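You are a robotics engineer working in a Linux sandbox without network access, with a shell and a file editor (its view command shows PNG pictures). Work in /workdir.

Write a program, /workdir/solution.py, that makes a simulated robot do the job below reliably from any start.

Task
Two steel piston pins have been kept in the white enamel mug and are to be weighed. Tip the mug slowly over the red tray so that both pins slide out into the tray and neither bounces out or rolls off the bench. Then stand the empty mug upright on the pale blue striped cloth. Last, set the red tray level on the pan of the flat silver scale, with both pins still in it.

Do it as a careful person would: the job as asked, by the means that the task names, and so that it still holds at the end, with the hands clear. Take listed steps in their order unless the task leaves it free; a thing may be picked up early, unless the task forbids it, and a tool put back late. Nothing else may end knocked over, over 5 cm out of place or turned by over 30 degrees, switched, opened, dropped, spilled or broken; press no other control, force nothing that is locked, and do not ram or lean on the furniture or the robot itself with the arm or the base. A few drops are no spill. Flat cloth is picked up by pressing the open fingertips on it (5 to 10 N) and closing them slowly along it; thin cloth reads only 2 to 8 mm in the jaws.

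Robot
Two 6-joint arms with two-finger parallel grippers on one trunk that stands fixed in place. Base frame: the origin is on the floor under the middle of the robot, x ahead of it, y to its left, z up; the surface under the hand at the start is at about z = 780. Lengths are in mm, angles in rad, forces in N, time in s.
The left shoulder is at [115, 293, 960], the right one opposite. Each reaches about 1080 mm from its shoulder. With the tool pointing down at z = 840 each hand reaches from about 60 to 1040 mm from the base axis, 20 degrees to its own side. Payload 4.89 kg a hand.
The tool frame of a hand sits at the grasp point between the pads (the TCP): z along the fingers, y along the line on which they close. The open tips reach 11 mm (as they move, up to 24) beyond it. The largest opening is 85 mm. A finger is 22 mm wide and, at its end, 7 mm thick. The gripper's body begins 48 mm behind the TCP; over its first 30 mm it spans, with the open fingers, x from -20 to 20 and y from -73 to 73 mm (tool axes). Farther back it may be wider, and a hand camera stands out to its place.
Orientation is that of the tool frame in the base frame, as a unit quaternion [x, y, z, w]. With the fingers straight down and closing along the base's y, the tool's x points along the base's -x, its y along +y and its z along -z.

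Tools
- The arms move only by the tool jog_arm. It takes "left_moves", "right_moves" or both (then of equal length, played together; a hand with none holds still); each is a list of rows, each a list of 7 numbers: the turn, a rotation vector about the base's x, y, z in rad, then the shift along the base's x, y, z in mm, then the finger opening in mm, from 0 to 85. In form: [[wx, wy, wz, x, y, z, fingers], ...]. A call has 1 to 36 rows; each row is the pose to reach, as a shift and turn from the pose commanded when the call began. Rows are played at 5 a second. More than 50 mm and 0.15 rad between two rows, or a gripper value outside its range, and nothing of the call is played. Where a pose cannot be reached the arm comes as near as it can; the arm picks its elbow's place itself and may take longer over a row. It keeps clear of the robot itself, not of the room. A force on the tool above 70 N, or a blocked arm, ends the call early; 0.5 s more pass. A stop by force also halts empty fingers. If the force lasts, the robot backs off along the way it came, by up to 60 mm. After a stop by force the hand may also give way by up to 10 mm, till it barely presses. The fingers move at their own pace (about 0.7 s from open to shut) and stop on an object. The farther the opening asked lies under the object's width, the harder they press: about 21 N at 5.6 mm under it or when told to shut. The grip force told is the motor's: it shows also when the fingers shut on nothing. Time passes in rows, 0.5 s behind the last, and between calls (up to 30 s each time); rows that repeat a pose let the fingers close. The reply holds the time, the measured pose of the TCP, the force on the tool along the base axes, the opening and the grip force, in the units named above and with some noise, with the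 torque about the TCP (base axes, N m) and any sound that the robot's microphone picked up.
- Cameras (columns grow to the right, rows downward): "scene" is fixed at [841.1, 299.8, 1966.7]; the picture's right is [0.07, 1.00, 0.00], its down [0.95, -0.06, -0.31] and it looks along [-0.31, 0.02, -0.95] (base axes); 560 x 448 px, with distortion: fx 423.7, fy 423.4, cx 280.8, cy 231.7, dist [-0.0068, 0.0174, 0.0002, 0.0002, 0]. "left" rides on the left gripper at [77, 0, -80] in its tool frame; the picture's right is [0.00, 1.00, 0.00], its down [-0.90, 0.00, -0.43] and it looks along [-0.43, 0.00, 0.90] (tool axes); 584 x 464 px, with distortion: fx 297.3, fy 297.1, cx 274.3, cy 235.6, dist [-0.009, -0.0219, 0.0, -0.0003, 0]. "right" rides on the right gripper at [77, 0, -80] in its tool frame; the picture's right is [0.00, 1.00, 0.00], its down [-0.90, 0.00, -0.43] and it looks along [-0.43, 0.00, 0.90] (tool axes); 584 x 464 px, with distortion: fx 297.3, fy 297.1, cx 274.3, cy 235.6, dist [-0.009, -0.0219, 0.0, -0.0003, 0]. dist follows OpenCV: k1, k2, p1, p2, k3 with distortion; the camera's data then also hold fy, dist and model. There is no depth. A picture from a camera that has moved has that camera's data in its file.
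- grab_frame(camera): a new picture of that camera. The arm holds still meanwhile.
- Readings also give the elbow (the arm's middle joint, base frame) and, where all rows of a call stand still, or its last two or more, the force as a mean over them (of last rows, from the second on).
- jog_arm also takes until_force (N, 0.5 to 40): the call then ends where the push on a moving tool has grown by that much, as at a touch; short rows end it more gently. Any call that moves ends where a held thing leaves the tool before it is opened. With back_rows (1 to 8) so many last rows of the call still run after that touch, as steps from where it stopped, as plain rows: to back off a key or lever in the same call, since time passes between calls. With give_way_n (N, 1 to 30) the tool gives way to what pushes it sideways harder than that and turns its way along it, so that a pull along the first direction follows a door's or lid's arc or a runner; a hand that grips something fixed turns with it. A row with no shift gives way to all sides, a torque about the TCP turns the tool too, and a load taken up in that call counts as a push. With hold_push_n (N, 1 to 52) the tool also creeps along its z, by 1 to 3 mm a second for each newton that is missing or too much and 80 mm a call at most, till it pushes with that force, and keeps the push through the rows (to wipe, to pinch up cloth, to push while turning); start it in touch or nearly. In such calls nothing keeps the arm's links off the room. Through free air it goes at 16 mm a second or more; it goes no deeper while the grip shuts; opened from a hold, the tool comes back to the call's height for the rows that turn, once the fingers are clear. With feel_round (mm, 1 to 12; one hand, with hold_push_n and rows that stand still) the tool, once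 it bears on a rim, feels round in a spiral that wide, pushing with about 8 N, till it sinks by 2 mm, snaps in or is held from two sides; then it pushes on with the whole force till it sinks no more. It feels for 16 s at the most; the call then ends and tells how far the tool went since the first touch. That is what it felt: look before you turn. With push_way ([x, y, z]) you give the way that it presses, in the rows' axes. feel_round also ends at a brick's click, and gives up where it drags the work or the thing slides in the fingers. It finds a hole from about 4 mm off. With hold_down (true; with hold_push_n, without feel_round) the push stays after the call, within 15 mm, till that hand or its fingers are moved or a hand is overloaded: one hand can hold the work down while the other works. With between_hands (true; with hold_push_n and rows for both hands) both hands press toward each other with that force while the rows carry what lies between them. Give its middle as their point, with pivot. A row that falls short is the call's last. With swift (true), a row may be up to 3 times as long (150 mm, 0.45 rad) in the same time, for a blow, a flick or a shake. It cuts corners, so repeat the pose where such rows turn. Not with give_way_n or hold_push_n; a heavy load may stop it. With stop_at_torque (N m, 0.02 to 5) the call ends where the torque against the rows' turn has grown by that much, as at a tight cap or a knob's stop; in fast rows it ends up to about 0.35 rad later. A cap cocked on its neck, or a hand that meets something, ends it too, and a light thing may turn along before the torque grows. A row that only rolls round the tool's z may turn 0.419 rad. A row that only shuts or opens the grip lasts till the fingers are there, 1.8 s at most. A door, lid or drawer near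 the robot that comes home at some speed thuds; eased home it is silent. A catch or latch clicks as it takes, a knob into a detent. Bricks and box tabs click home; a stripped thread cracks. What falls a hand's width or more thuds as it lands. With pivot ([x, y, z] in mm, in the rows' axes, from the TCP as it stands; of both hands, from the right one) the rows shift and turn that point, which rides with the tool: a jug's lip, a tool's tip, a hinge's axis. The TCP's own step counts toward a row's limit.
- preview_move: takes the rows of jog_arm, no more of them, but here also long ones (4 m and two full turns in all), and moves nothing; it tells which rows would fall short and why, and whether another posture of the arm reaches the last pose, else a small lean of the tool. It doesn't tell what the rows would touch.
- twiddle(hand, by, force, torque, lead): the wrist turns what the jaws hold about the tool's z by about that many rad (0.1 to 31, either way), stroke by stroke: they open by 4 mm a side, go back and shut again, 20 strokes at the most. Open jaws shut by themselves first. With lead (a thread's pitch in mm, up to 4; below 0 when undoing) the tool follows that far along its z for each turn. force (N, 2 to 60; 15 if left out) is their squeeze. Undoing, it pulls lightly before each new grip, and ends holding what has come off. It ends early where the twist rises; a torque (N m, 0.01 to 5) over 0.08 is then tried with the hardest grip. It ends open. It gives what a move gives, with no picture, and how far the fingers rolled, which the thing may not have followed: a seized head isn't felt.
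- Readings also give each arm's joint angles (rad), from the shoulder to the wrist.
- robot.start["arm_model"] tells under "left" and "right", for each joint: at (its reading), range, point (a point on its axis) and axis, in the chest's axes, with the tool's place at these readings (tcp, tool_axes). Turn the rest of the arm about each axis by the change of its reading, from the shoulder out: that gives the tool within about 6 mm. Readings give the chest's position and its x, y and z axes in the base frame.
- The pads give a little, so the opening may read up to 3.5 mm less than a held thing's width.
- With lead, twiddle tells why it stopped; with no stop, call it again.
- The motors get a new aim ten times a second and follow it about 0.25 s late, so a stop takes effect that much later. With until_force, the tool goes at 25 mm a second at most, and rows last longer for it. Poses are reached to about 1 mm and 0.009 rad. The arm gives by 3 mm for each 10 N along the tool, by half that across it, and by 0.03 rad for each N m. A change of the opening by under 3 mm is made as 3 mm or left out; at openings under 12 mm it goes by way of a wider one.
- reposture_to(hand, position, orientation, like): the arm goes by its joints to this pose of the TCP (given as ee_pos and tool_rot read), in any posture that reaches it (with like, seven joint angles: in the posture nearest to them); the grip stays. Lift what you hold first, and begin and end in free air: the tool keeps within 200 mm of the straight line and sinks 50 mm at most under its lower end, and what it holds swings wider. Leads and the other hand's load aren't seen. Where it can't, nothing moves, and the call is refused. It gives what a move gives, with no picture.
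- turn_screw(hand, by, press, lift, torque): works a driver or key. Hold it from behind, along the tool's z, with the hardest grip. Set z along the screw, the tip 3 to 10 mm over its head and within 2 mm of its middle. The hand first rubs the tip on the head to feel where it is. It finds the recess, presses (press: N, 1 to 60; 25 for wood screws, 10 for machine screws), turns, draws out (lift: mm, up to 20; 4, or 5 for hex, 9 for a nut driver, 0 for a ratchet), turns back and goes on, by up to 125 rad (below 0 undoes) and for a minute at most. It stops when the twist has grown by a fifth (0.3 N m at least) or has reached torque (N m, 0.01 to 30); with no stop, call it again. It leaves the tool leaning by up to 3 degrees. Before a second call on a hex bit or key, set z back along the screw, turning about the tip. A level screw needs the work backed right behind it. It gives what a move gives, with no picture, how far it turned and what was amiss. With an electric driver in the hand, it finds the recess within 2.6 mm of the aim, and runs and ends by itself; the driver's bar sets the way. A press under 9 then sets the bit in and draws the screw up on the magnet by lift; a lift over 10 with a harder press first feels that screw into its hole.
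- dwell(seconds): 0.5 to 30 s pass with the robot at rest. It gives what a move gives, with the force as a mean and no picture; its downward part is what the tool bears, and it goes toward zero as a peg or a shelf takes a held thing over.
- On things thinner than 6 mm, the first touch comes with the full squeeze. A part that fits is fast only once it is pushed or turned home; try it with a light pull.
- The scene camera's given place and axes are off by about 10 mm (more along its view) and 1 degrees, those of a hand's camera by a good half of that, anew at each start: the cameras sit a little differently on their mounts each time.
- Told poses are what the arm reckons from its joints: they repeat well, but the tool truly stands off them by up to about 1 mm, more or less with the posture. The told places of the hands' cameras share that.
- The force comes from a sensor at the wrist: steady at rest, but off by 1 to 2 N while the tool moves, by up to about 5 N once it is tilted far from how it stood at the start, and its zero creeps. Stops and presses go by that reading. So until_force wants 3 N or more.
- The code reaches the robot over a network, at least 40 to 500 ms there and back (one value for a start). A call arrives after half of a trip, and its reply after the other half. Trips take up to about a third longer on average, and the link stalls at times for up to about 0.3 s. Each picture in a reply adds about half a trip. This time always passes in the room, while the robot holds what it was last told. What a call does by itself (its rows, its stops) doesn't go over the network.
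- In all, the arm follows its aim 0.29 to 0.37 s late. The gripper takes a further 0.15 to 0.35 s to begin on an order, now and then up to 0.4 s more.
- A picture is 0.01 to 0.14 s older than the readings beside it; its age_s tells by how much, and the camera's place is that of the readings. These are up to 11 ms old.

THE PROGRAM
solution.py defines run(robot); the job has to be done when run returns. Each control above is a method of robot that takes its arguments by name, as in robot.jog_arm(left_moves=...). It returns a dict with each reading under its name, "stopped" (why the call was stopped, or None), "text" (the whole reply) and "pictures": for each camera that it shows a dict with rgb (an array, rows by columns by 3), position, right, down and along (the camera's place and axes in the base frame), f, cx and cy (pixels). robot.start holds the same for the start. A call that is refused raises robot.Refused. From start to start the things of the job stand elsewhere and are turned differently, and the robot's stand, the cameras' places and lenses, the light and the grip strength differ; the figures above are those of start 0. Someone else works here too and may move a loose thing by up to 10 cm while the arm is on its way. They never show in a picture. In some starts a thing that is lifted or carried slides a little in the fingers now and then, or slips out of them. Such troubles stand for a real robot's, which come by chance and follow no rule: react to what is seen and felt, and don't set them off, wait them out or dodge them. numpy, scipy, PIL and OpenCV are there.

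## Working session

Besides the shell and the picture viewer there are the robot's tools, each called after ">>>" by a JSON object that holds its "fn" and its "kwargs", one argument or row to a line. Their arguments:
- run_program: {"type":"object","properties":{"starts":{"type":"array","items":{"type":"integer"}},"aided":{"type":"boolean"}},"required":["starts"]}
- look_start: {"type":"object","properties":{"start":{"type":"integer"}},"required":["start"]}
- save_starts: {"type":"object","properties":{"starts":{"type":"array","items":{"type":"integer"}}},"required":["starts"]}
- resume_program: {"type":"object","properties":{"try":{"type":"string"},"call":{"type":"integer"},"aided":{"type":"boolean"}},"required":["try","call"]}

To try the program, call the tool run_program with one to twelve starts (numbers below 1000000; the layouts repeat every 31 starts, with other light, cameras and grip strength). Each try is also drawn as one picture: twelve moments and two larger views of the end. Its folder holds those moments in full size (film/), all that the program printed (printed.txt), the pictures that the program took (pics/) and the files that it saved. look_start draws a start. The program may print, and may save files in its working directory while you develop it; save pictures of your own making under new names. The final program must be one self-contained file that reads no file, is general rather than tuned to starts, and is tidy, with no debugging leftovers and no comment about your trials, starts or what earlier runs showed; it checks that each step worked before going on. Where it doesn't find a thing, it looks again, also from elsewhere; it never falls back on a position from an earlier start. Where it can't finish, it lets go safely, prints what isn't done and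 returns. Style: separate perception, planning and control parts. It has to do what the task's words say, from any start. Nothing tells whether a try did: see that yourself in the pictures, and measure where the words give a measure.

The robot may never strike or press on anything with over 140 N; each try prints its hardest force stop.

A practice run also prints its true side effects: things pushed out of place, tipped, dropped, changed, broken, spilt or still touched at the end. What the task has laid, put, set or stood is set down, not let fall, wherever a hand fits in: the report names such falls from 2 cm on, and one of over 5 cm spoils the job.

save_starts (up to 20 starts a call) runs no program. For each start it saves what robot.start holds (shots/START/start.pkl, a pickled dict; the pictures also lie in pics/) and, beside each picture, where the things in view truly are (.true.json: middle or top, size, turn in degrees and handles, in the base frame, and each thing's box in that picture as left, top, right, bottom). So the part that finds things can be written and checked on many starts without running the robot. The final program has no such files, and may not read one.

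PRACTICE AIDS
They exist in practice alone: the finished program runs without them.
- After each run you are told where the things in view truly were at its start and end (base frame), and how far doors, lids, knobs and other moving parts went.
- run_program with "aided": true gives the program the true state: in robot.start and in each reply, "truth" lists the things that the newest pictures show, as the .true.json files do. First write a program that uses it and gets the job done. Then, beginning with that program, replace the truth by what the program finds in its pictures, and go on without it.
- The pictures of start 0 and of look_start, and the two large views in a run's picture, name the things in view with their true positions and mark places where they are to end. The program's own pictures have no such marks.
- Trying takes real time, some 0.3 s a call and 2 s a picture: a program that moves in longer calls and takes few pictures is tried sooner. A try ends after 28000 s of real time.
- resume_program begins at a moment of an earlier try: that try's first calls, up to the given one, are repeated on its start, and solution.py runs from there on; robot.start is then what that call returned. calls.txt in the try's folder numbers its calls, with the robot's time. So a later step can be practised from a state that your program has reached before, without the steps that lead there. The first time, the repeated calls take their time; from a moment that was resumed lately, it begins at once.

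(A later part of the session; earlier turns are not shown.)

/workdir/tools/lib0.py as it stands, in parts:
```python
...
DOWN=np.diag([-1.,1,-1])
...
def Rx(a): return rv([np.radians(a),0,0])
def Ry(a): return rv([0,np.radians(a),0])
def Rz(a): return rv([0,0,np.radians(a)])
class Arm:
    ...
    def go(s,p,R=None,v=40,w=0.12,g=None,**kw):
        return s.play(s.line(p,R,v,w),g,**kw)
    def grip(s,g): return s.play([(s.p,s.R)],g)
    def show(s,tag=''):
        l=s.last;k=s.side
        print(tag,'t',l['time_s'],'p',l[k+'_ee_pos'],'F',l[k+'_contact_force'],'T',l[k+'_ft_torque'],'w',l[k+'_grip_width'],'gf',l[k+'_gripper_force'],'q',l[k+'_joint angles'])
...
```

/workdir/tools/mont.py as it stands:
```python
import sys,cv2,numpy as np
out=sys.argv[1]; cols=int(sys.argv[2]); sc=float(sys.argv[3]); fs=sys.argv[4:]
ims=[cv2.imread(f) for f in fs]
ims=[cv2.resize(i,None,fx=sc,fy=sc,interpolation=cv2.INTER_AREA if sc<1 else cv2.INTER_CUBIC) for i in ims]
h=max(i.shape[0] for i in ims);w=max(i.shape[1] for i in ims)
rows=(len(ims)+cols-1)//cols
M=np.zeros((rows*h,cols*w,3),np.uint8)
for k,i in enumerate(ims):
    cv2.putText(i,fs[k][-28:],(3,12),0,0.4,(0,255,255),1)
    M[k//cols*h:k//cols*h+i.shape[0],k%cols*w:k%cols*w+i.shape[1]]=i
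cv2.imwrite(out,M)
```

View /workdir/view/a.png

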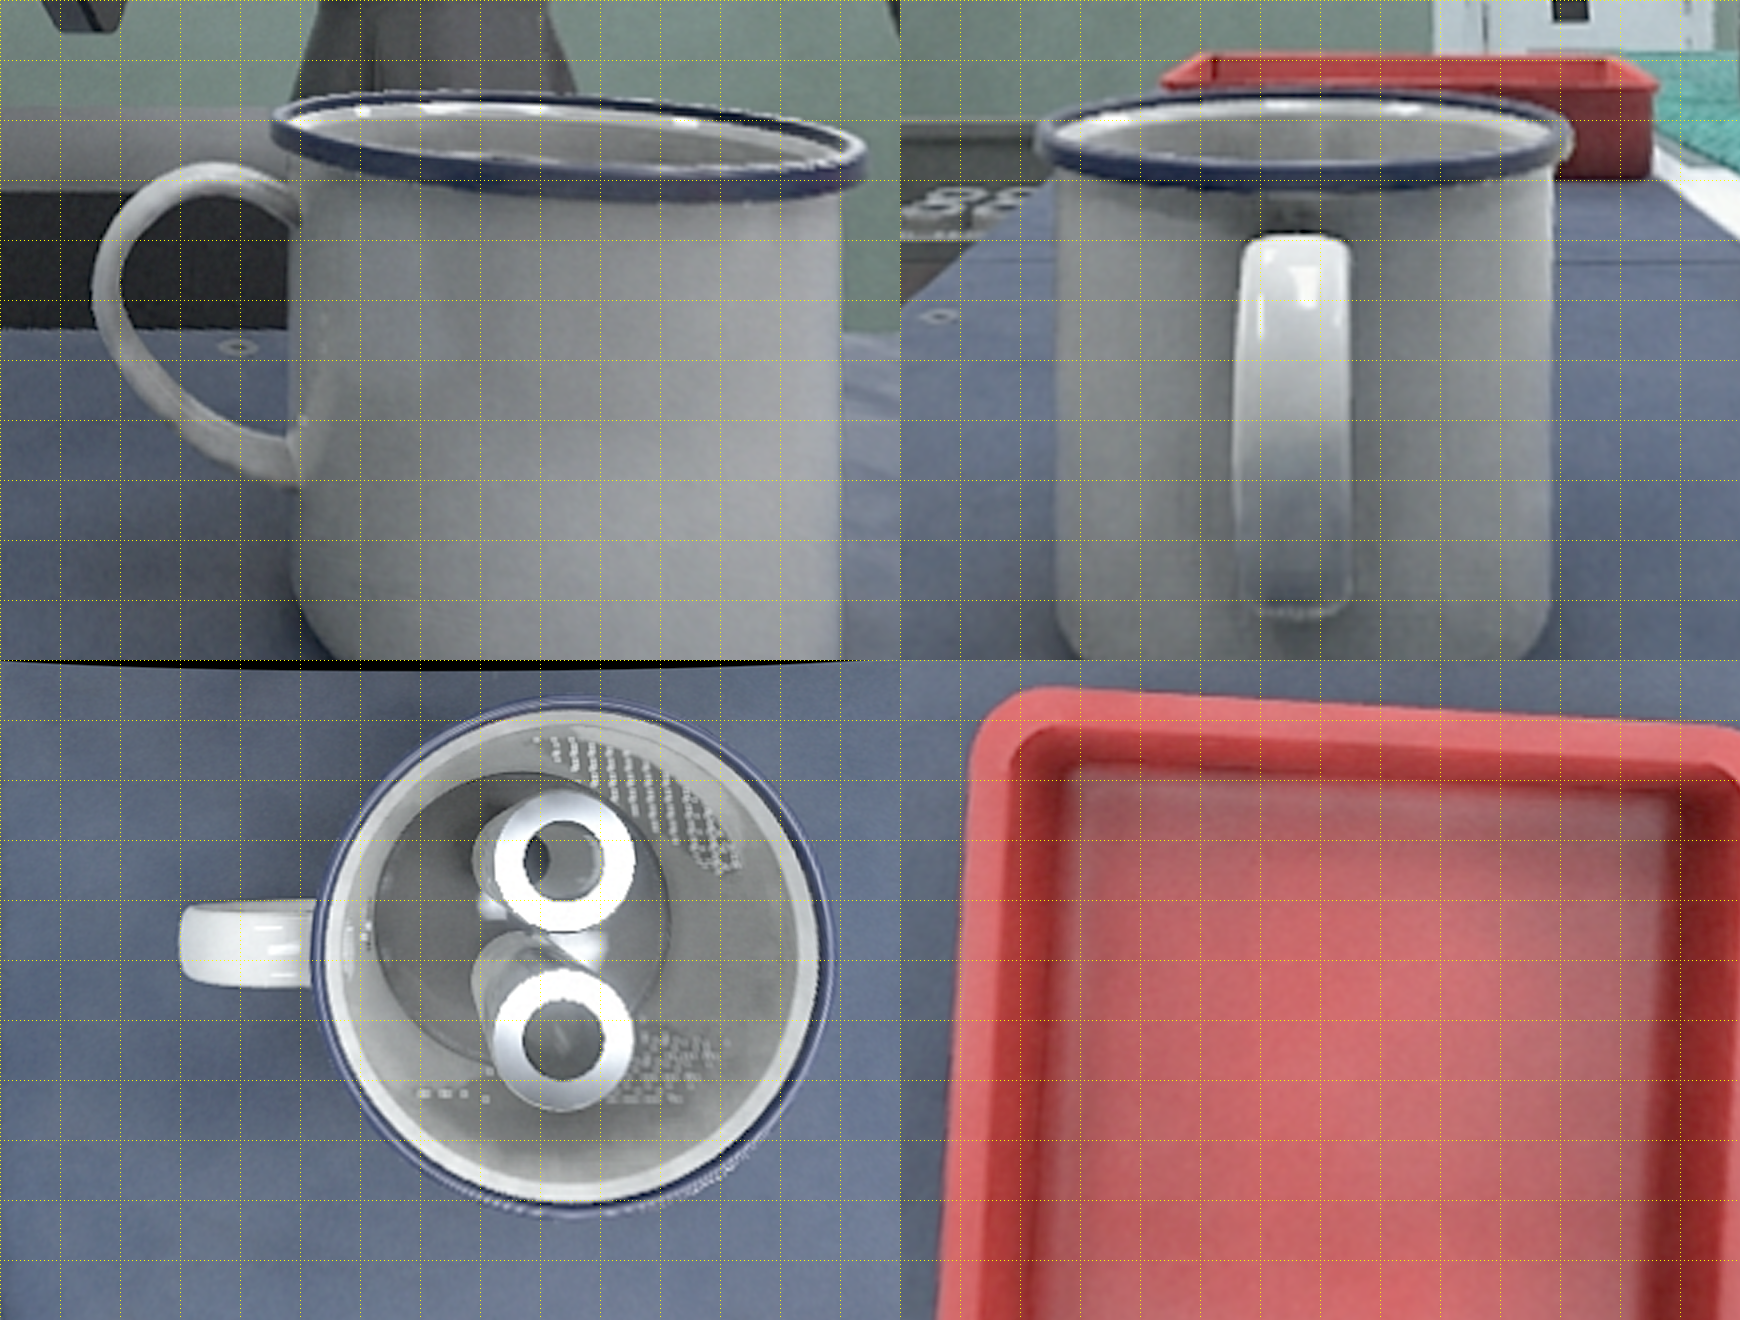

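```bash
cd /workdir; cat tools/lib0.py > solution.py; cat >> solution.py <<'E'
def run(robot):
    a=Arm(robot); b=Arm(robot,'right')
    b.go([450,-330,1150])
    def look(tag):
        r=robot.grab_frame(camera='left'); a.show(tag)
        for t in r['truth']:
            if 'mug' in t['name'] or ' pin' in t['name']: print('   ',t['name'],t['centre'],t['yaw'],t['tilt'],t['foot_top_z'])
        return r
    def dw(tag):
        a.last=robot.dwell(seconds=1.0); a.show(tag)
    m=np.array([390,340,780.]); h=np.array([0,-1.,0]); Z=np.array([0,0,1.])
    a.go([390,200,1000],Rz(90)@DOWN)
    for al,r0,z0 in [(55,65,42),(60,70,56),(30,66,52)]:
        R=Rz(90)@Ry(-al)@DOWN
        p=m+h*r0+Z*z0
        a.go(p-70*R[:,2],R,g=50)
        a.go(p,R,v=15); dw('at')
        a.grip(0); dw('shut'); look('shut')
        a.go(p+[0,0,15],v=3); dw('lift'); look('lift')
        a.go(p+[0,0,30],v=10); a.go(p+[0,0,15],v=15); dw('lift2');r=look('lift2')
        a.go(p+[0,0,-3],v=3,until_force=4); dw('down')
        a.grip(50); a.go(a.p-70*R[:,2]); r=look('open')
        t=[t for t in r['truth'] if 'mug' in t['name']]
        if t: m=np.array([t[0]['centre'][0],t[0]['centre'][1]+15.5,780])
E
```

```text
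(no output)
```

>>> {"fn": "run_program", "kwargs": {
  "starts": [0],
  "aided": true
}}

```text
start 0: the program ran to its end; ended at 77 s after 56 calls; force stops 0; side effects: none; picture: runs/003_start0/film.png
truly, at the start (base frame, mm): enamel mug middle [390.0, 325.0, 820.0], turned -90.0 degrees; red reject tray middle [432.0, 769.0, 802.0], turned -3.0 degrees; steel piston pin middle [374.0, 340.0, 817.0], turned -90.0 degrees; steel piston pin middle [406.0, 340.0, 817.0], turned -90.0 degrees; cotton rag middle [413.0, 98.0, 781.0], its own corners [[306.0, 195.0, 781.0], [314.0, -3.0, 781.0], [513.0, 5.0, 781.0], [505.0, 202.0, 781.0]], 100% lying open; bench scale pan top [868.0, 325.0, 798.0], turned -90.0 degrees; red stop knob middle [588.0, 459.0, 852.0], slid to 0.0 (shut 0.0, open 7.0); white lot card middle [605.0, -60.0, 781.0], turned -87.0 degrees; extractor switch middle [585.0, 392.0, 834.0], turned to 40.0 degrees (shut -40.0, open 40.0); ink pad middle [650.0, 110.0, 788.0], turned -90.0 degrees; grade dial middle [585.0, 328.0, 834.0], turned to -45.0 degrees (shut -45.0, open 45.0); green start button middle [588.0, 525.0, 826.0], slid to -0.0 (shut 0.0, open 2.0); blue reset button middle [588.0, 269.0, 826.0], slid to -0.0 (shut 0.0, open 2.0); rubber stamp middle [680.0, 209.0, 819.0], turned -90.0 degrees; dark piston middle [803.0, 20.0, 822.0], turned -15.0 degrees; dark piston middle [803.0, -82.0, 822.0], turned 60.0 degrees
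truly, at the end (base frame, mm): enamel mug middle [391.0, 324.0, 820.0], turned -90.0 degrees; red reject tray middle [432.0, 769.0, 802.0], turned -3.0 degrees; steel piston pin middle [379.0, 359.0, 817.0], turned -83.0 degrees; steel piston pin middle [406.0, 358.0, 817.0], turned -95.0 degrees; cotton rag middle [413.0, 98.0, 781.0], its own corners [[306.0, 195.0, 781.0], [314.0, -3.0, 781.0], [513.0, 5.0, 781.0], [505.0, 202.0, 781.0]], 100% lying open; bench scale pan top [868.0, 325.0, 798.0], turned -90.0 degrees; blue reset button middle [588.0, 269.0, 826.0], slid to -0.0 (shut 0.0, open 2.0); grade dial middle [585.0, 328.0, 834.0], turned to -45.0 degrees (shut -45.0, open 45.0); extractor switch middle [585.0, 392.0, 834.0], turned to 40.0 degrees (shut -40.0, open 40.0); ink pad middle [650.0, 110.0, 788.0], turned -90.0 degrees; red stop knob middle [588.0, 459.0, 852.0], slid to 0.0 (shut 0.0, open 7.0); rubber stamp middle [680.0, 209.0, 819.0], turned -90.0 degrees; small cleaning brush middle [690.0, 300.0, 797.0], turned -90.0 degrees; green start button middle [588.0, 525.0, 826.0], slid to -0.0 (shut 0.0, open 2.0); white lot card middle [605.0, -60.0, 781.0], turned -87.0 degrees; bench scale tare button middle [764.0, 270.0, 799.0], slid to -0.0 (shut 0.0, open 2.0)
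truly, parts that move: red stop knob slides from 0 (shut) to 7 (open) mm: 0 at the start, 0 to 0 on the way, 0 at the end; extractor switch turns from -40 (shut) to 40 (open) degrees: 40 at the start, 40 to 40 on the way, 40 at the end; grade dial turns from -45 (shut) to 45 (open) degrees: -45 at the start, -45 to -45 on the way, -45 at the end; green start button slides from 0 (shut) to 2 (open) mm: -0 at the start, -0 to -0 on the way, -0 at the end; blue reset button slides from 0 (shut) to 2 (open) mm: -0 at the start, -0 to -0 on the way, -0 at the end; bench scale tare button slides from 0 (shut) to 2 (open) mm: -0 at the start, -0 to -0 on the way, -0 at the end
9.9] F [2.0, -0.8, 1.0] T [-0.07, 0.1, 0.24] w 50.4 gf 0.0 q [0.651, 0.428, 0.0, 1.95, 1.571, 2.334, 2.557]
    enamel mug [391.0, 324.0, 820.0] -90.0 0 [780.0, 860.0]
    steel piston pin [379.0, 360.0, 817.0] -83.0 0 [784.0, 850.0]
    steel piston pin [406.0, 358.0, 817.0] -95.0 0 [784.0, 850.0]
at t 59.1 p [391.1, 273.8, 832.0] F [0.8, -0.1, 1.0] T [-0.05, 0.09, 0.03] w 50.4 gf 0.0 q [0.358, 0.176, 0.0, 2.335, 2.313, 2.056, 1.977]
shut t 62.4 p [391.0, 273.8, 832.0] F [0.7, 0.1, 0.8] T [-0.07, 0.09, 0.07] w 12.8 gf 21.0 q [0.358, 0.176, 0.0, 2.335, 2.313, 2.056, 1.979]
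shut t 62.4 p [391.0, 273.8, 832.0] F [0.7, 0.1, 0.8] T [-0.07, 0.09, 0.07] w 12.8 gf 21.0 q [0.358, 0.176, 0.0, 2.335, 2.313, 2.056, 1.979]
    enamel mug [391.0, 324.0, 820.0] -90.0 0 [780.0, 860.0]
    steel piston pin [379.0, 360.0, 817.0] -83.0 0 [784.0, 850.0]
    steel piston pin [406.0, 358.0, 817.0] -95.0 0 [784.0, 850.0]
lift t 66.1 p [390.6, 274.3, 847.0] F [0.7, 0.5, -1.0] T [-0.11, 0.12, 0.05] w 12.8 gf 20.8 q [0.356, 0.136, 0.0, 2.323, 2.26, 2.054, 1.976]
lift t 66.1 p [390.6, 274.3, 847.0] F [0.7, 0.5, -1.0] T [-0.11, 0.12, 0.05] w 12.8 gf 20.8 q [0.356, 0.136, 0.0, 2.323, 2.26, 2.054, 1.976]
    enamel mug [391.0, 325.0, 828.0] -90.0 10 [778.0, 877.0]
    steel piston pin [379.0, 360.0, 819.0] -83.0 10 [784.0, 854.0]
    steel piston pin [405.0, 358.0, 819.0] -95.0 10 [784.0, 854.0]
lift2 t 70.3 p [390.6, 273.5, 847.8] F [1.5, 0.4, 1.5] T [-0.14, 0.18, 0.09] w 12.8 gf 21.0 q [0.36, 0.136, 0.0, 2.32, 2.257, 2.058, 1.979]
lift2 t 70.3 p [390.6, 273.5, 847.8] F [1.5, 0.4, 1.5] T [-0.14, 0.18, 0.09] w 12.8 gf 21.0 q [0.36, 0.136, 0.0, 2.32, 2.257, 2.058, 1.979]
    enamel mug [391.0, 325.0, 828.0] -90.0 10 [778.0, 878.0]
    steel piston pin [379.0, 359.0, 819.0] -83.0 10 [784.0, 854.0]
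    steel piston pin [405.0, 358.0, 819.0] -95.0 10 [784.0, 854.0]
STOP stopped in row 6 (left hand): the force on the tool changed by as much as was asked; the commanded pose now lies on the row's line, as far along as the tool got
down t 74.5 p [391.3, 273.7, 832.0] F [0.7, 0.1, 1.9] T [-0.09, 0.01, 0.05] w 12.8 gf 20.6 q [0.358, 0.176, 0.0, 2.335, 2.314, 2.056, 1.977]
open t 77.1 p [390.6, 239.1, 892.6] F [0.6, 0.4, 0.5] T [-0.1, 0.03, 0.0] w 50.8 gf 0.1 q [0.435, 0.079, 0.0, 2.21, 2.054, 2.04, 2.063]
    enamel mug [391.0, 324.0, 820.0] -90.0 0 [780.0, 860.0]
    steel piston pin [379.0, 359.0, 817.0] -83.0 0 [784.0, 850.0]
    steel piston pin [406.0, 358.0, 817.0] -95.0 0 [784.0, 850.0]
```

```bash
cd /workdir; cut -c1-130 runs/003_start0/printed.txt | awk '!s[$0]++'; python3 tools/mont.py view/a.png 4 0.8 $(ls runs/003_start0/pics/*left.png | tail -12)
```

```text
at t 12.1 p [390.3, 275.0, 821.9] F [2.0, -0.8, 1.5] T [-0.11, 0.12, 0.22] w 50.4 gf 0.1 q [0.52, 0.403, 0.0, 2.18, 1.969, 2.361, 
shut t 15.4 p [390.3, 275.0, 821.9] F [2.1, -0.6, 1.4] T [-0.12, 0.1, 0.19] w 13.2 gf 20.5 q [0.52, 0.403, 0.0, 2.18, 1.97, 2.361,
    enamel mug [390.0, 325.0, 820.0] -90.0 0 [780.0, 860.0]
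    steel piston pin [374.0, 340.0, 817.0] -90.0 0 [784.0, 850.0]
    steel piston pin [406.0, 340.0, 817.0] -90.0 0 [784.0, 850.0]
lift t 19.2 p [390.0, 274.8, 837.0] F [2.0, 0.3, -0.6] T [-0.09, 0.11, 0.18] w 13.2 gf 20.7 q [0.52, 0.367, 0.0, 2.171, 1.925, 2.3
    enamel mug [390.0, 327.0, 828.0] -90.0 10 [778.0, 879.0]
    steel piston pin [374.0, 341.0, 823.0] -90.0 10 [788.0, 858.0]
    steel piston pin [406.0, 341.0, 822.0] -90.0 10 [787.0, 857.0]
lift2 t 23.4 p [390.6, 274.5, 837.6] F [2.3, -1.7, 1.8] T [-0.08, 0.16, 0.29] w 13.2 gf 20.7 q [0.52, 0.367, 0.0, 2.169, 1.922, 2.
    enamel mug [391.0, 327.0, 828.0] -90.0 11 [778.0, 879.0]
    steel piston pin [378.0, 361.0, 819.0] -83.0 11 [784.0, 854.0]
    steel piston pin [405.0, 360.0, 819.0] -95.0 11 [784.0, 854.0]
STOP stopped in row 6 (left hand): the force on the tool changed by as much as was asked; the commanded pose now lies on the row's
down t 27.5 p [390.3, 274.6, 822.6] F [2.1, -0.8, 0.7] T [-0.14, 0.12, 0.22] w 13.2 gf 21.0 q [0.52, 0.401, 0.0, 2.178, 1.969, 2.3
open t 30.3 p [390.0, 217.8, 862.9] F [2.0, -0.5, 1.4] T [-0.11, 0.14, 0.21] w 49.5 gf 0.0 q [0.621, 0.38, 0.0, 2.018, 1.712, 2.3,
    enamel mug [391.0, 325.0, 820.0] -90.0 0 [780.0, 860.0]
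    steel piston pin [378.0, 360.0, 817.0] -83.0 0 [784.0, 850.0]
    steel piston pin [405.0, 359.0, 817.0] -95.0 0 [784.0, 850.0]
at t 35.1 p [390.6, 271.0, 835.3] F [1.7, -1.3, 1.2] T [-0.06, 0.05, 0.21] w 49.5 gf 0.0 q [0.548, 0.424, 0.0, 2.121, 1.808, 2.403
shut t 38.6 p [390.6, 271.0, 835.2] F [2.2, -1.3, 1.3] T [-0.06, 0.06, 0.25] w 12.8 gf 20.6 q [0.548, 0.424, 0.0, 2.121, 1.808, 2.
    steel piston pin [405.0, 359.0, 817.0] -94.0 0 [784.0, 850.0]
lift t 42.3 p [390.7, 271.3, 850.5] F [2.3, -0.2, -1.5] T [-0.25, 0.12, 0.26] w 12.3 gf 20.6 q [0.548, 0.389, 0.0, 2.114, 1.768, 2
    enamel mug [391.0, 323.0, 827.0] -90.0 9 [778.0, 876.0]
    steel piston pin [378.0, 358.0, 819.0] -83.0 9 [784.0, 854.0]
    steel piston pin [405.0, 357.0, 819.0] -95.0 9 [784.0, 854.0]
lift2 t 46.5 p [390.7, 270.3, 851.5] F [2.8, -2.3, 2.9] T [0.09, 0.11, 0.29] w 12.3 gf 20.8 q [0.552, 0.393, 0.0, 2.108, 1.752, 2.
    enamel mug [391.0, 322.0, 827.0] -90.0 9 [778.0, 877.0]
    steel piston pin [379.0, 357.0, 819.0] -83.0 9 [784.0, 854.0]
    steel piston pin [406.0, 355.0, 819.0] -95.0 9 [784.0, 854.0]
down t 50.7 p [391.1, 270.4, 835.1] F [2.2, -1.4, 0.3] T [-0.18, 0.1, 0.27] w 12.8 gf 20.8 q [0.55, 0.429, 0.0, 2.115, 1.799, 2.40
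open t 53.5 p [390.5, 210.3, 869.9] F [2.0, -0.8, 1.0] T [-0.07, 0.1, 0.24] w 50.4 gf 0.0 q [0.651, 0.428, 0.0, 1.95, 1.571, 2.334
    enamel mug [391.0, 324.0, 820.0] -90.0 0 [780.0, 860.0]
    steel piston pin [379.0, 360.0, 817.0] -83.0 0 [784.0, 850.0]
    steel piston pin [406.0, 358.0, 817.0] -95.0 0 [784.0, 850.0]
at t 59.1 p [391.1, 273.8, 832.0] F [0.8, -0.1, 1.0] T [-0.05, 0.09, 0.03] w 50.4 gf 0.0 q [0.358, 0.176, 0.0, 2.335, 2.313, 2.056
shut t 62.4 p [391.0, 273.8, 832.0] F [0.7, 0.1, 0.8] T [-0.07, 0.09, 0.07] w 12.8 gf 21.0 q [0.358, 0.176, 0.0, 2.335, 2.313, 2.0
lift t 66.1 p [390.6, 274.3, 847.0] F [0.7, 0.5, -1.0] T [-0.11, 0.12, 0.05] w 12.8 gf 20.8 q [0.356, 0.136, 0.0, 2.323, 2.26, 2.0
    enamel mug [391.0, 325.0, 828.0] -90.0 10 [778.0, 877.0]
    steel piston pin [379.0, 360.0, 819.0] -83.0 10 [784.0, 854.0]
    steel piston pin [405.0, 358.0, 819.0] -95.0 10 [784.0, 854.0]
lift2 t 70.3 p [390.6, 273.5, 847.8] F [1.5, 0.4, 1.5] T [-0.14, 0.18, 0.09] w 12.8 gf 21.0 q [0.36, 0.136, 0.0, 2.32, 2.257, 2.05
    enamel mug [391.0, 325.0, 828.0] -90.0 10 [778.0, 878.0]
    steel piston pin [379.0, 359.0, 819.0] -83.0 10 [784.0, 854.0]
down t 74.5 p [391.3, 273.7, 832.0] F [0.7, 0.1, 1.9] T [-0.09, 0.01, 0.05] w 12.8 gf 20.6 q [0.358, 0.176, 0.0, 2.335, 2.314, 2.0
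open t 77.1 p [390.6, 239.1, 892.6] F [0.6, 0.4, 0.5] T [-0.1, 0.03, 0.0] w 50.8 gf 0.1 q [0.435, 0.079, 0.0, 2.21, 2.054, 2.04, 2
    steel piston pin [379.0, 359.0, 817.0] -83.0 0 [784.0, 850.0]
```

View /workdir/view/a.png

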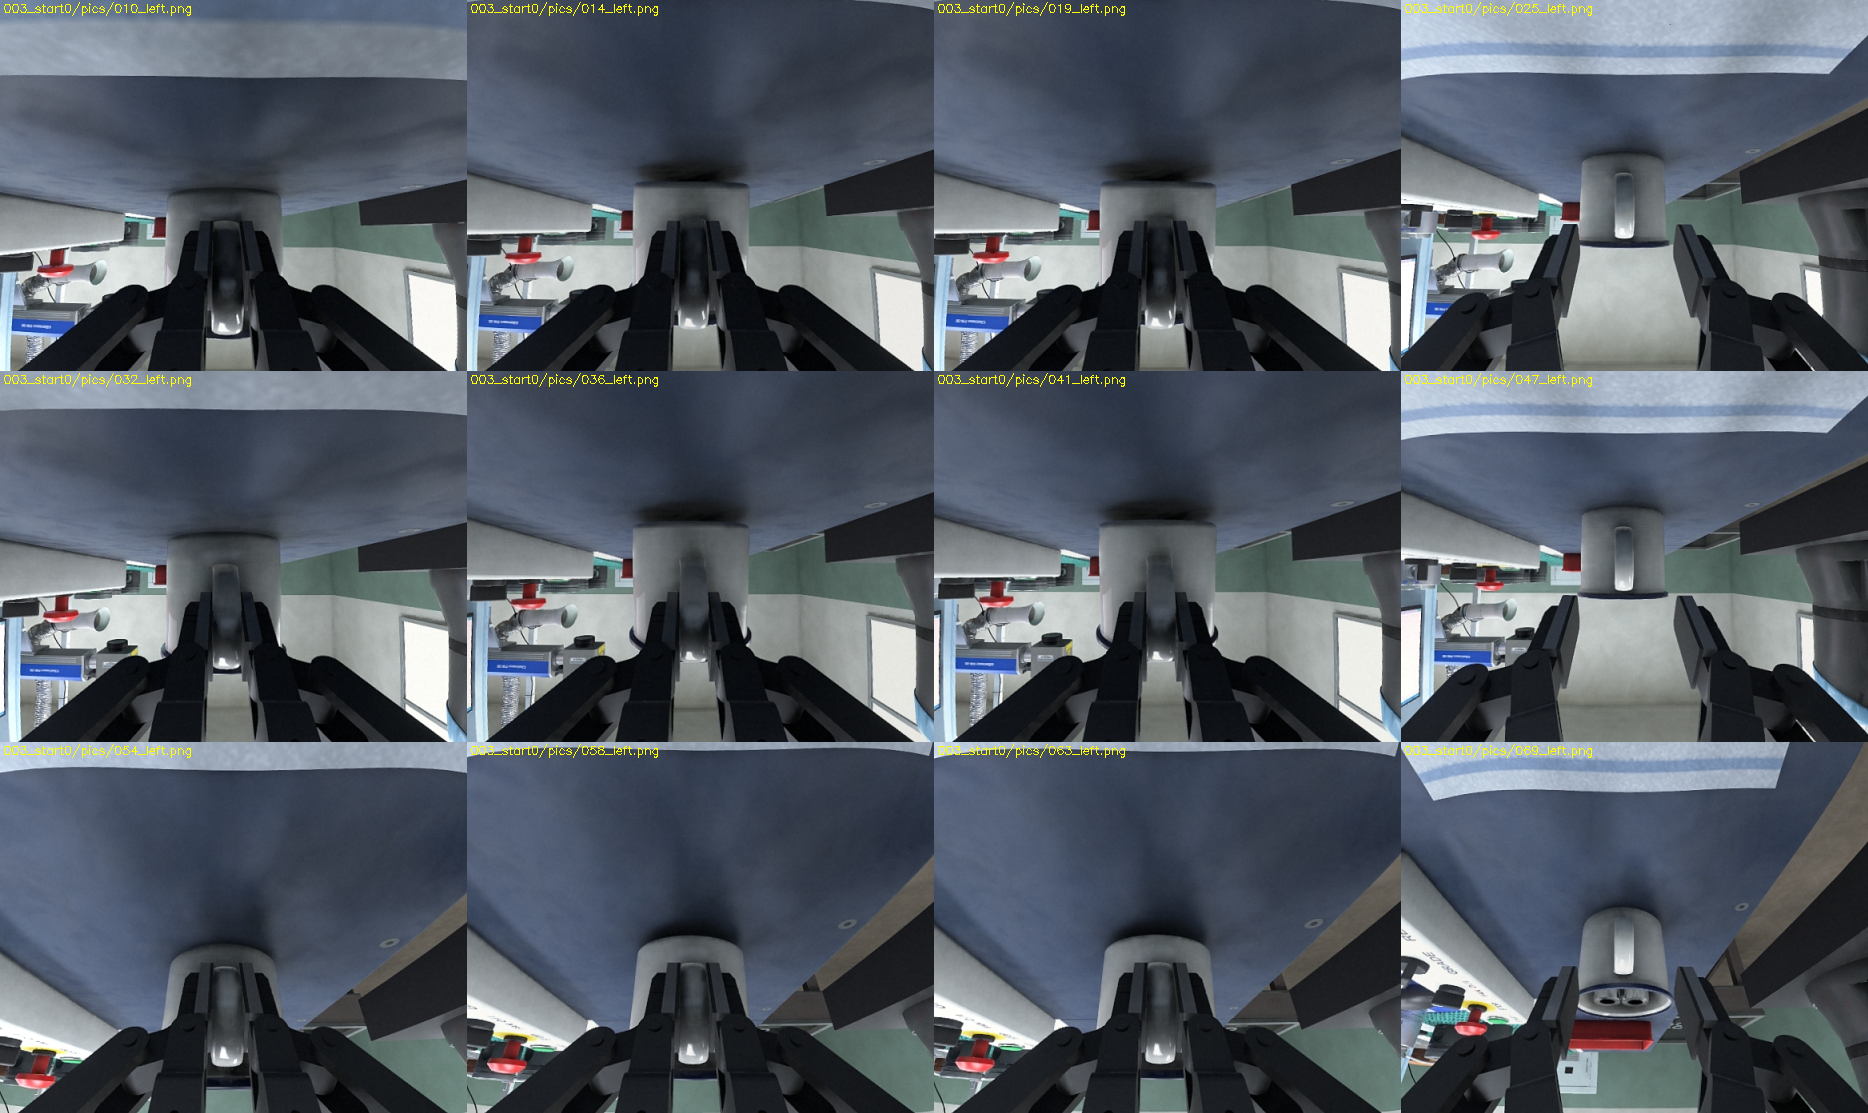

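```bash
cd /workdir; cat tools/lib0.py > solution.py; cat >> solution.py <<'E'
def run(robot):
    a=Arm(robot); b=Arm(robot,'right')
    def look(tag,cam='left'):
        r=robot.grab_frame(camera=cam); a.show(tag)
        for t in r['truth']:
            if 'mug' in t['name'] or ' pin' in t['name']: print('   ',t['name'],t['centre'],t['yaw'],t['tilt'],t['foot_top_z'])
        return r
    def dw(tag):
        a.last=robot.dwell(seconds=1.0); a.show(tag)
    # right camera looks at the left hand from the side
    a.go([450,330,1000],DOWN)
    b.go([450,100,1100],Rz(-90)@DOWN)
    b.go([450,150,1000],Rz(-90)@Ry(80)@DOWN)
    look('g0','right')
    a.go([450,330,1000],Rz(90)@DOWN); look('g1','right')
    a.grip(10); look('g2','right'); a.grip(85)
    b.go([450,100,1100],Rz(-90)@DOWN)
    b.go([450,-250,1100],Rz(-90)@DOWN)
    m=np.array([390,340,780.]); Z=np.array([0,0,1.])
    a.go([390,450,1000],Rz(90)@DOWN)
    R=Rz(90)@Ry(65)@DOWN
    p=m+Z*50-4*R[:,2]
    a.go(p-100*R[:,2],R,g=85); look('pre')
    a.go(p,R,v=10,until_force=5); dw('at')
    a.grip(0); dw('shut'); look('shut')
    a.go(p+[0,0,15],v=3); dw('lift'); look('lift')
    a.go(p+[0,0,60],v=15); dw('lift2');r=look('lift2')
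    a.go(p+[0,0,60],Rx(45)@R,w=0.08); dw('t45');r=look('t45')
    a.go(p+[0,0,60],Rx(80)@R,w=0.08); dw('t80');r=look('t80'); look('t80','scene')
    a.go(p+[0,0,60],R,w=0.08); dw('t0');r=look('t0')
    a.go(p+[0,0,10],v=15)
    a.go(p+[0,0,-3],v=3,until_force=6); dw('down')
    a.grip(85); look('open');a.go(a.p+40*R[:,2],v=3,until_force=4); dw('push'); look('push')
    a.go(a.p-100*R[:,2]); r=look('open')
E
```

```text
(no output)
```

>>> {"fn": "run_program", "kwargs": {
  "starts": [0],
  "aided": true
}}

```text
start 0: the program ran to its end; ended at 73 s after 45 calls; force stops 0; side effects: none; picture: runs/004_start0/film.png
truly, at the start (base frame, mm): enamel mug middle [390.0, 325.0, 820.0], turned -90.0 degrees; red reject tray middle [432.0, 769.0, 802.0], turned -3.0 degrees; steel piston pin middle [374.0, 340.0, 817.0], turned -90.0 degrees; steel piston pin middle [406.0, 340.0, 817.0], turned -90.0 degrees; cotton rag middle [413.0, 98.0, 781.0], its own corners [[306.0, 195.0, 781.0], [314.0, -3.0, 781.0], [513.0, 5.0, 781.0], [505.0, 202.0, 781.0]], 100% lying open; bench scale pan top [868.0, 325.0, 798.0], turned -90.0 degrees; red stop knob middle [588.0, 459.0, 852.0], slid to 0.0 (shut 0.0, open 7.0); white lot card middle [605.0, -60.0, 781.0], turned -87.0 degrees; extractor switch middle [585.0, 392.0, 834.0], turned to 40.0 degrees (shut -40.0, open 40.0); ink pad middle [650.0, 110.0, 788.0], turned -90.0 degrees; grade dial middle [585.0, 328.0, 834.0], turned to -45.0 degrees (shut -45.0, open 45.0); green start button middle [588.0, 525.0, 826.0], slid to -0.0 (shut 0.0, open 2.0); blue reset button middle [588.0, 269.0, 826.0], slid to -0.0 (shut 0.0, open 2.0); rubber stamp middle [680.0, 209.0, 819.0], turned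 -90.0 degrees; dark piston middle [803.0, 20.0, 822.0], turned -15.0 degrees; dark piston middle [803.0, -82.0, 822.0], turned 60.0 degrees
truly, at the end (base frame, mm): enamel mug middle [391.0, 323.0, 820.0], turned -90.0 degrees; red reject tray middle [432.0, 769.0, 802.0], turned -3.0 degrees; steel piston pin middle [376.0, 319.0, 817.0], turned -96.0 degrees; steel piston pin middle [402.0, 317.0, 817.0], turned -81.0 degrees; cotton rag middle [413.0, 98.0, 781.0], its own corners [[306.0, 195.0, 781.0], [314.0, -3.0, 781.0], [513.0, 5.0, 781.0], [505.0, 202.0, 781.0]], 100% lying open; bench scale pan top [868.0, 325.0, 798.0], turned -90.0 degrees; red stop knob middle [588.0, 459.0, 852.0], slid to 0.0 (shut 0.0, open 7.0); extractor switch middle [585.0, 392.0, 834.0], turned to 40.0 degrees (shut -40.0, open 40.0); green start button middle [588.0, 525.0, 826.0], slid to -0.0 (shut 0.0, open 2.0); grade dial middle [585.0, 328.0, 834.0], turned to -45.0 degrees (shut -45.0, open 45.0); blue reset button middle [588.0, 269.0, 826.0], slid to -0.0 (shut 0.0, open 2.0); small cleaning brush middle [690.0, 300.0, 797.0], turned -90.0 degrees; computer mouse middle [735.0, 500.0, 802.0], turned -78.0 degrees; gauge needle middle [746.0, -210.0, 903.0], turned to -0.0 degrees (shut 0.0, open 342.0); rubber stamp middle [680.0, 209.0, 819.0], turned -90.0 degrees; white lot card middle [605.0, -60.0, 781.0], turned -87.0 degrees
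truly, parts that move: red stop knob slides from 0 (shut) to 7 (open) mm: 0 at the start, 0 to 0 on the way, 0 at the end; extractor switch turns from -40 (shut) to 40 (open) degrees: 40 at the start, 40 to 40 on the way, 40 at the end; grade dial turns from -45 (shut) to 45 (open) degrees: -45 at the start, -45 to -45 on the way, -45 at the end; green start button slides from 0 (shut) to 2 (open) mm: -0 at the start, -0 to -0 on the way, -0 at the end; blue reset button slides from 0 (shut) to 2 (open) mm: -0 at the start, -0 to -0 on the way, -0 at the end; bench scale tare button slides from 0 (shut) to 2 (open) mm: -0 at the start, -0 to -0 on the way, -0 at the end; gauge needle turns from 0 (shut) to 342 (open) degrees: -0 at the start, -0 to -0 on the way, -0 at the end
 steel piston pin [402.0, 353.0, 864.0] -47.0 80 [843.0, 885.0]
t80 t 54.3 p [390.0, 343.2, 891.8] F [0.3, 0.1, -4.5] T [-0.1, 0.03, -0.02] w 80.1 gf 21.1 q [0.014, -0.161, 0.0, 2.435, 2.276, 1.829, 1.587]
    enamel mug [390.0, 351.0, 871.0] -88.0 80 [805.0, 936.0]
    steel piston pin [376.0, 353.0, 866.0] -120.0 80 [846.0, 886.0]
    steel piston pin [402.0, 353.0, 864.0] -47.0 80 [843.0, 885.0]
t0 t 61.0 p [390.6, 343.9, 891.9] F [-1.8, -4.2, -5.7] T [0.22, -0.1, 0.24] w 80.1 gf 20.5 q [-0.791, 0.08, 0.0, 2.386, 1.477, 0.878, 0.398]
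t0 t 61.0 p [390.6, 343.9, 891.9] F [-1.8, -4.2, -5.7] T [0.22, -0.1, 0.24] w 80.1 gf 20.5 q [-0.791, 0.08, 0.0, 2.386, 1.477, 0.878, 0.398]
    enamel mug [391.0, 325.0, 880.0] -90.0 0 [840.0, 920.0]
    steel piston pin [377.0, 321.0, 877.0] -96.0 0 [844.0, 910.0]
    steel piston pin [403.0, 318.0, 877.0] -81.0 0 [844.0, 910.0]
STOP stopped in row 5 (left hand): the force on the tool changed by as much as was asked; the commanded pose now lies on the row's line, as far along as the tool got
down t 66.5 p [390.4, 343.8, 832.2] F [-2.7, -4.2, -5.1] T [0.31, -0.17, 0.37] w 80.1 gf 20.7 q [-0.791, 0.258, 0.0, 2.433, 1.702, 0.878, 0.396]
open t 67.7 p [390.5, 343.9, 832.2] F [-2.6, -4.1, -0.1] T [0.18, -0.15, 0.35] w 85.1 gf 0.0 q [-0.791, 0.258, 0.0, 2.433, 1.702, 0.878, 0.396]
    enamel mug [391.0, 325.0, 820.0] -90.0 0 [780.0, 860.0]
    steel piston pin [376.0, 321.0, 817.0] -96.0 0 [784.0, 850.0]
    steel piston pin [402.0, 319.0, 817.0] -81.0 0 [784.0, 850.0]
STOP stopped in row 2 (left hand): the force on the tool changed by as much as was asked; the commanded pose now lies on the row's line, as far along as the tool got
push t 70.8 p [390.5, 343.7, 832.0] F [-2.3, -4.2, -0.3] T [0.16, -0.15, 0.3] w 85.1 gf 0.1 q [-0.791, 0.258, 0.0, 2.433, 1.703, 0.878, 0.398]
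push t 70.8 p [390.5, 343.7, 832.0] F [-2.3, -4.2, -0.3] T [0.16, -0.15, 0.3] w 85.1 gf 0.1 q [-0.791, 0.258, 0.0, 2.433, 1.703, 0.878, 0.398]
    enamel mug [391.0, 323.0, 820.0] -90.0 0 [780.0, 860.0]
    steel piston pin [376.0, 319.0, 817.0] -96.0 0 [784.0, 850.0]
    steel piston pin [402.0, 317.0, 817.0] -81.0 0 [784.0, 850.0]
open t 72.5 p [390.1, 434.1, 874.4] F [-2.6, -4.1, 0.0] T [0.2, -0.17, 0.36] w 85.1 gf 0.1 q [-0.955, 0.218, 0.0, 2.269, 1.44, 1.018, 0.293]
    enamel mug [391.0, 323.0, 820.0] -90.0 0 [780.0, 860.0]
    steel piston pin [376.0, 319.0, 817.0] -96.0 0 [784.0, 850.0]
    steel piston pin [402.0, 317.0, 817.0] -81.0 0 [784.0, 850.0]
```

```bash
cd /workdir; d=$(ls -d runs/* | tail -1); cut -c1-170 $d/printed.txt | uniq; python3 tools/mont.py view/a.png 4 0.8 $(ls $d/pics/*.png | tail -n +4)
```

```text
g0 t 1.8 p [449.8, 329.6, 999.7] F [-0.3, 0.6, -0.1] T [-0.08, -0.02, -0.01] w 85.1 gf 0.0 q [-0.11, -0.215, 0.0, 2.133, 1.915, 1.574, -0.112]
    enamel mug [390.0, 325.0, 820.0] -90.0 0 [780.0, 860.0]
    steel piston pin [374.0, 340.0, 817.0] -90.0 0 [784.0, 850.0]
    steel piston pin [406.0, 340.0, 817.0] -90.0 0 [784.0, 850.0]
g1 t 12.5 p [450.0, 329.9, 999.8] F [0.2, 0.0, 0.1] T [-0.02, 0.03, -0.02] w 85.1 gf 0.0 q [-0.113, -0.216, 0.0, 2.133, 1.916, 1.573, 1.457]
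    enamel mug [390.0, 325.0, 820.0] -90.0 0 [780.0, 860.0]
    steel piston pin [374.0, 340.0, 817.0] -90.0 0 [784.0, 850.0]
    steel piston pin [406.0, 340.0, 817.0] -90.0 0 [784.0, 850.0]
g2 t 14.6 p [450.0, 329.9, 999.8] F [0.2, -0.2, 0.1] T [0.0, 0.03, -0.02] w 9.7 gf 0.0 q [-0.113, -0.216, 0.0, 2.133, 1.916, 1.573, 1.456]
    enamel mug [390.0, 325.0, 820.0] -90.0 0 [780.0, 860.0]
    steel piston pin [374.0, 340.0, 817.0] -90.0 0 [784.0, 850.0]
    steel piston pin [406.0, 340.0, 817.0] -90.0 0 [784.0, 850.0]
pre t 27.5 p [389.8, 433.9, 874.0] F [-2.6, -3.8, -1.0] T [0.05, -0.17, 0.36] w 84.7 gf 0.0 q [-0.956, 0.218, 0.0, 2.271, 1.44, 1.018, 0.291]
    enamel mug [390.0, 325.0, 820.0] -90.0 0 [780.0, 860.0]
    steel piston pin [374.0, 340.0, 817.0] -90.0 0 [784.0, 850.0]
    steel piston pin [406.0, 340.0, 817.0] -90.0 0 [784.0, 850.0]
at t 34.3 p [390.0, 343.7, 831.8] F [-2.4, -3.1, 0.0] T [0.17, -0.13, 0.34] w 84.7 gf 0.0 q [-0.792, 0.255, 0.0, 2.438, 1.707, 0.878, 0.398]
shut t 38.0 p [390.0, 343.6, 831.8] F [-2.5, -3.7, 0.2] T [0.18, -0.15, 0.34] w 80.1 gf 21.5 q [-0.792, 0.255, 0.0, 2.436, 1.707, 0.878, 0.398]
    enamel mug [391.0, 325.0, 820.0] -90.0 0 [780.0, 860.0]
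    steel piston pin [374.0, 340.0, 817.0] -90.0 0 [784.0, 850.0]
    steel piston pin [406.0, 340.0, 817.0] -90.0 0 [784.0, 850.0]
lift t 41.8 p [390.4, 344.0, 846.9] F [-2.5, -3.9, -6.0] T [0.11, -0.16, 0.34] w 80.1 gf 20.8 q [-0.792, 0.208, 0.0, 2.428, 1.649, 0.878, 0.4]
    enamel mug [391.0, 325.0, 835.0] -90.0 0 [795.0, 875.0]
    steel piston pin [375.0, 340.0, 832.0] -90.0 0 [799.0, 865.0]
    steel piston pin [407.0, 340.0, 832.0] -90.0 0 [799.0, 865.0]
lift2 t 45.2 p [390.0, 343.4, 891.6] F [-2.6, -4.2, -5.4] T [0.19, -0.15, 0.35] w 80.1 gf 21.3 q [-0.789, 0.082, 0.0, 2.386, 1.477, 0.88, 0.394]
    enamel mug [391.0, 324.0, 880.0] -90.0 0 [839.0, 920.0]
    steel piston pin [374.0, 339.0, 877.0] -90.0 0 [844.0, 910.0]
    steel piston pin [407.0, 339.0, 877.0] -90.0 0 [844.0, 910.0]
t45 t 49.9 p [390.1, 343.6, 892.0] F [-1.2, -1.0, -5.1] T [0.11, -0.15, 0.06] w 80.1 gf 21.2 q [-0.438, -0.265, 0.0, 2.482, 2.068, 1.255, 1.108]
    enamel mug [391.0, 338.0, 870.0] -90.0 45 [800.0, 940.0]
    steel piston pin [376.0, 338.0, 865.0] -99.0 45 [831.0, 899.0]
    steel piston pin [402.0, 336.0, 863.0] -76.0 45 [829.0, 898.0]
t80 t 54.3 p [390.0, 343.2, 891.8] F [0.3, 0.1, -4.5] T [-0.1, 0.03, -0.02] w 80.1 gf 21.1 q [0.014, -0.161, 0.0, 2.435, 2.276, 1.829, 1.587]
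    enamel mug [390.0, 351.0, 871.0] -88.0 80 [805.0, 936.0]
    steel piston pin [376.0, 353.0, 866.0] -120.0 80 [846.0, 886.0]
    steel piston pin [402.0, 353.0, 864.0] -47.0 80 [843.0, 885.0]
t80 t 54.3 p [390.0, 343.2, 891.8] F [0.3, 0.1, -4.5] T [-0.1, 0.03, -0.02] w 80.1 gf 21.1 q [0.014, -0.161, 0.0, 2.435, 2.276, 1.829, 1.587]
    enamel mug [390.0, 351.0, 871.0] -88.0 80 [805.0, 936.0]
    steel piston pin [376.0, 353.0, 866.0] -120.0 80 [846.0, 886.0]
    steel piston pin [402.0, 353.0, 864.0] -47.0 80 [843.0, 885.0]
t0 t 61.0 p [390.6, 343.9, 891.9] F [-1.8, -4.2, -5.7] T [0.22, -0.1, 0.24] w 80.1 gf 20.5 q [-0.791, 0.08, 0.0, 2.386, 1.477, 0.878, 0.398]
    enamel mug [391.0, 325.0, 880.0] -90.0 0 [840.0, 920.0]
    steel piston pin [377.0, 321.0, 877.0] -96.0 0 [844.0, 910.0]
    steel piston pin [403.0, 318.0, 877.0] -81.0 0 [844.0, 910.0]
STOP stopped in row 5 (left hand): the force on the tool changed by as much as was asked; the commanded pose now lies on the row's line, as far along as the tool got
down t 66.5 p [390.4, 343.8, 832.2] F [-2.7, -4.2, -5.1] T [0.31, -0.17, 0.37] w 80.1 gf 20.7 q [-0.791, 0.258, 0.0, 2.433, 1.702, 0.878, 0.396]
open t 67.7 p [390.5, 343.9, 832.2] F [-2.6, -4.1, -0.1] T [0.18, -0.15, 0.35] w 85.1 gf 0.0 q [-0.791, 0.258, 0.0, 2.433, 1.702, 0.878, 0.396]
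    enamel mug [391.0, 325.0, 820.0] -90.0 0 [780.0, 860.0]
    steel piston pin [376.0, 321.0, 817.0] -96.0 0 [784.0, 850.0]
    steel piston pin [402.0, 319.0, 817.0] -81.0 0 [784.0, 850.0]
STOP stopped in row 2 (left hand): the force on the tool changed by as much as was asked; the commanded pose now lies on the row's line, as far along as the tool got
push t 70.8 p [390.5, 343.7, 832.0] F [-2.3, -4.2, -0.3] T [0.16, -0.15, 0.3] w 85.1 gf 0.1 q [-0.791, 0.258, 0.0, 2.433, 1.703, 0.878, 0.398]
    enamel mug [391.0, 323.0, 820.0] -90.0 0 [780.0, 860.0]
    steel piston pin [376.0, 319.0, 817.0] -96.0 0 [784.0, 850.0]
    steel piston pin [402.0, 317.0, 817.0] -81.0 0 [784.0, 850.0]
open t 72.5 p [390.1, 434.1, 874.4] F [-2.6, -4.1, 0.0] T [0.2, -0.17, 0.36] w 85.1 gf 0.1 q [-0.955, 0.218, 0.0, 2.269, 1.44, 1.018, 0.293]
    enamel mug [391.0, 323.0, 820.0] -90.0 0 [780.0, 860.0]
    steel piston pin [376.0, 319.0, 817.0] -96.0 0 [784.0, 850.0]
    steel piston pin [402.0, 317.0, 817.0] -81.0 0 [784.0, 850.0]
```

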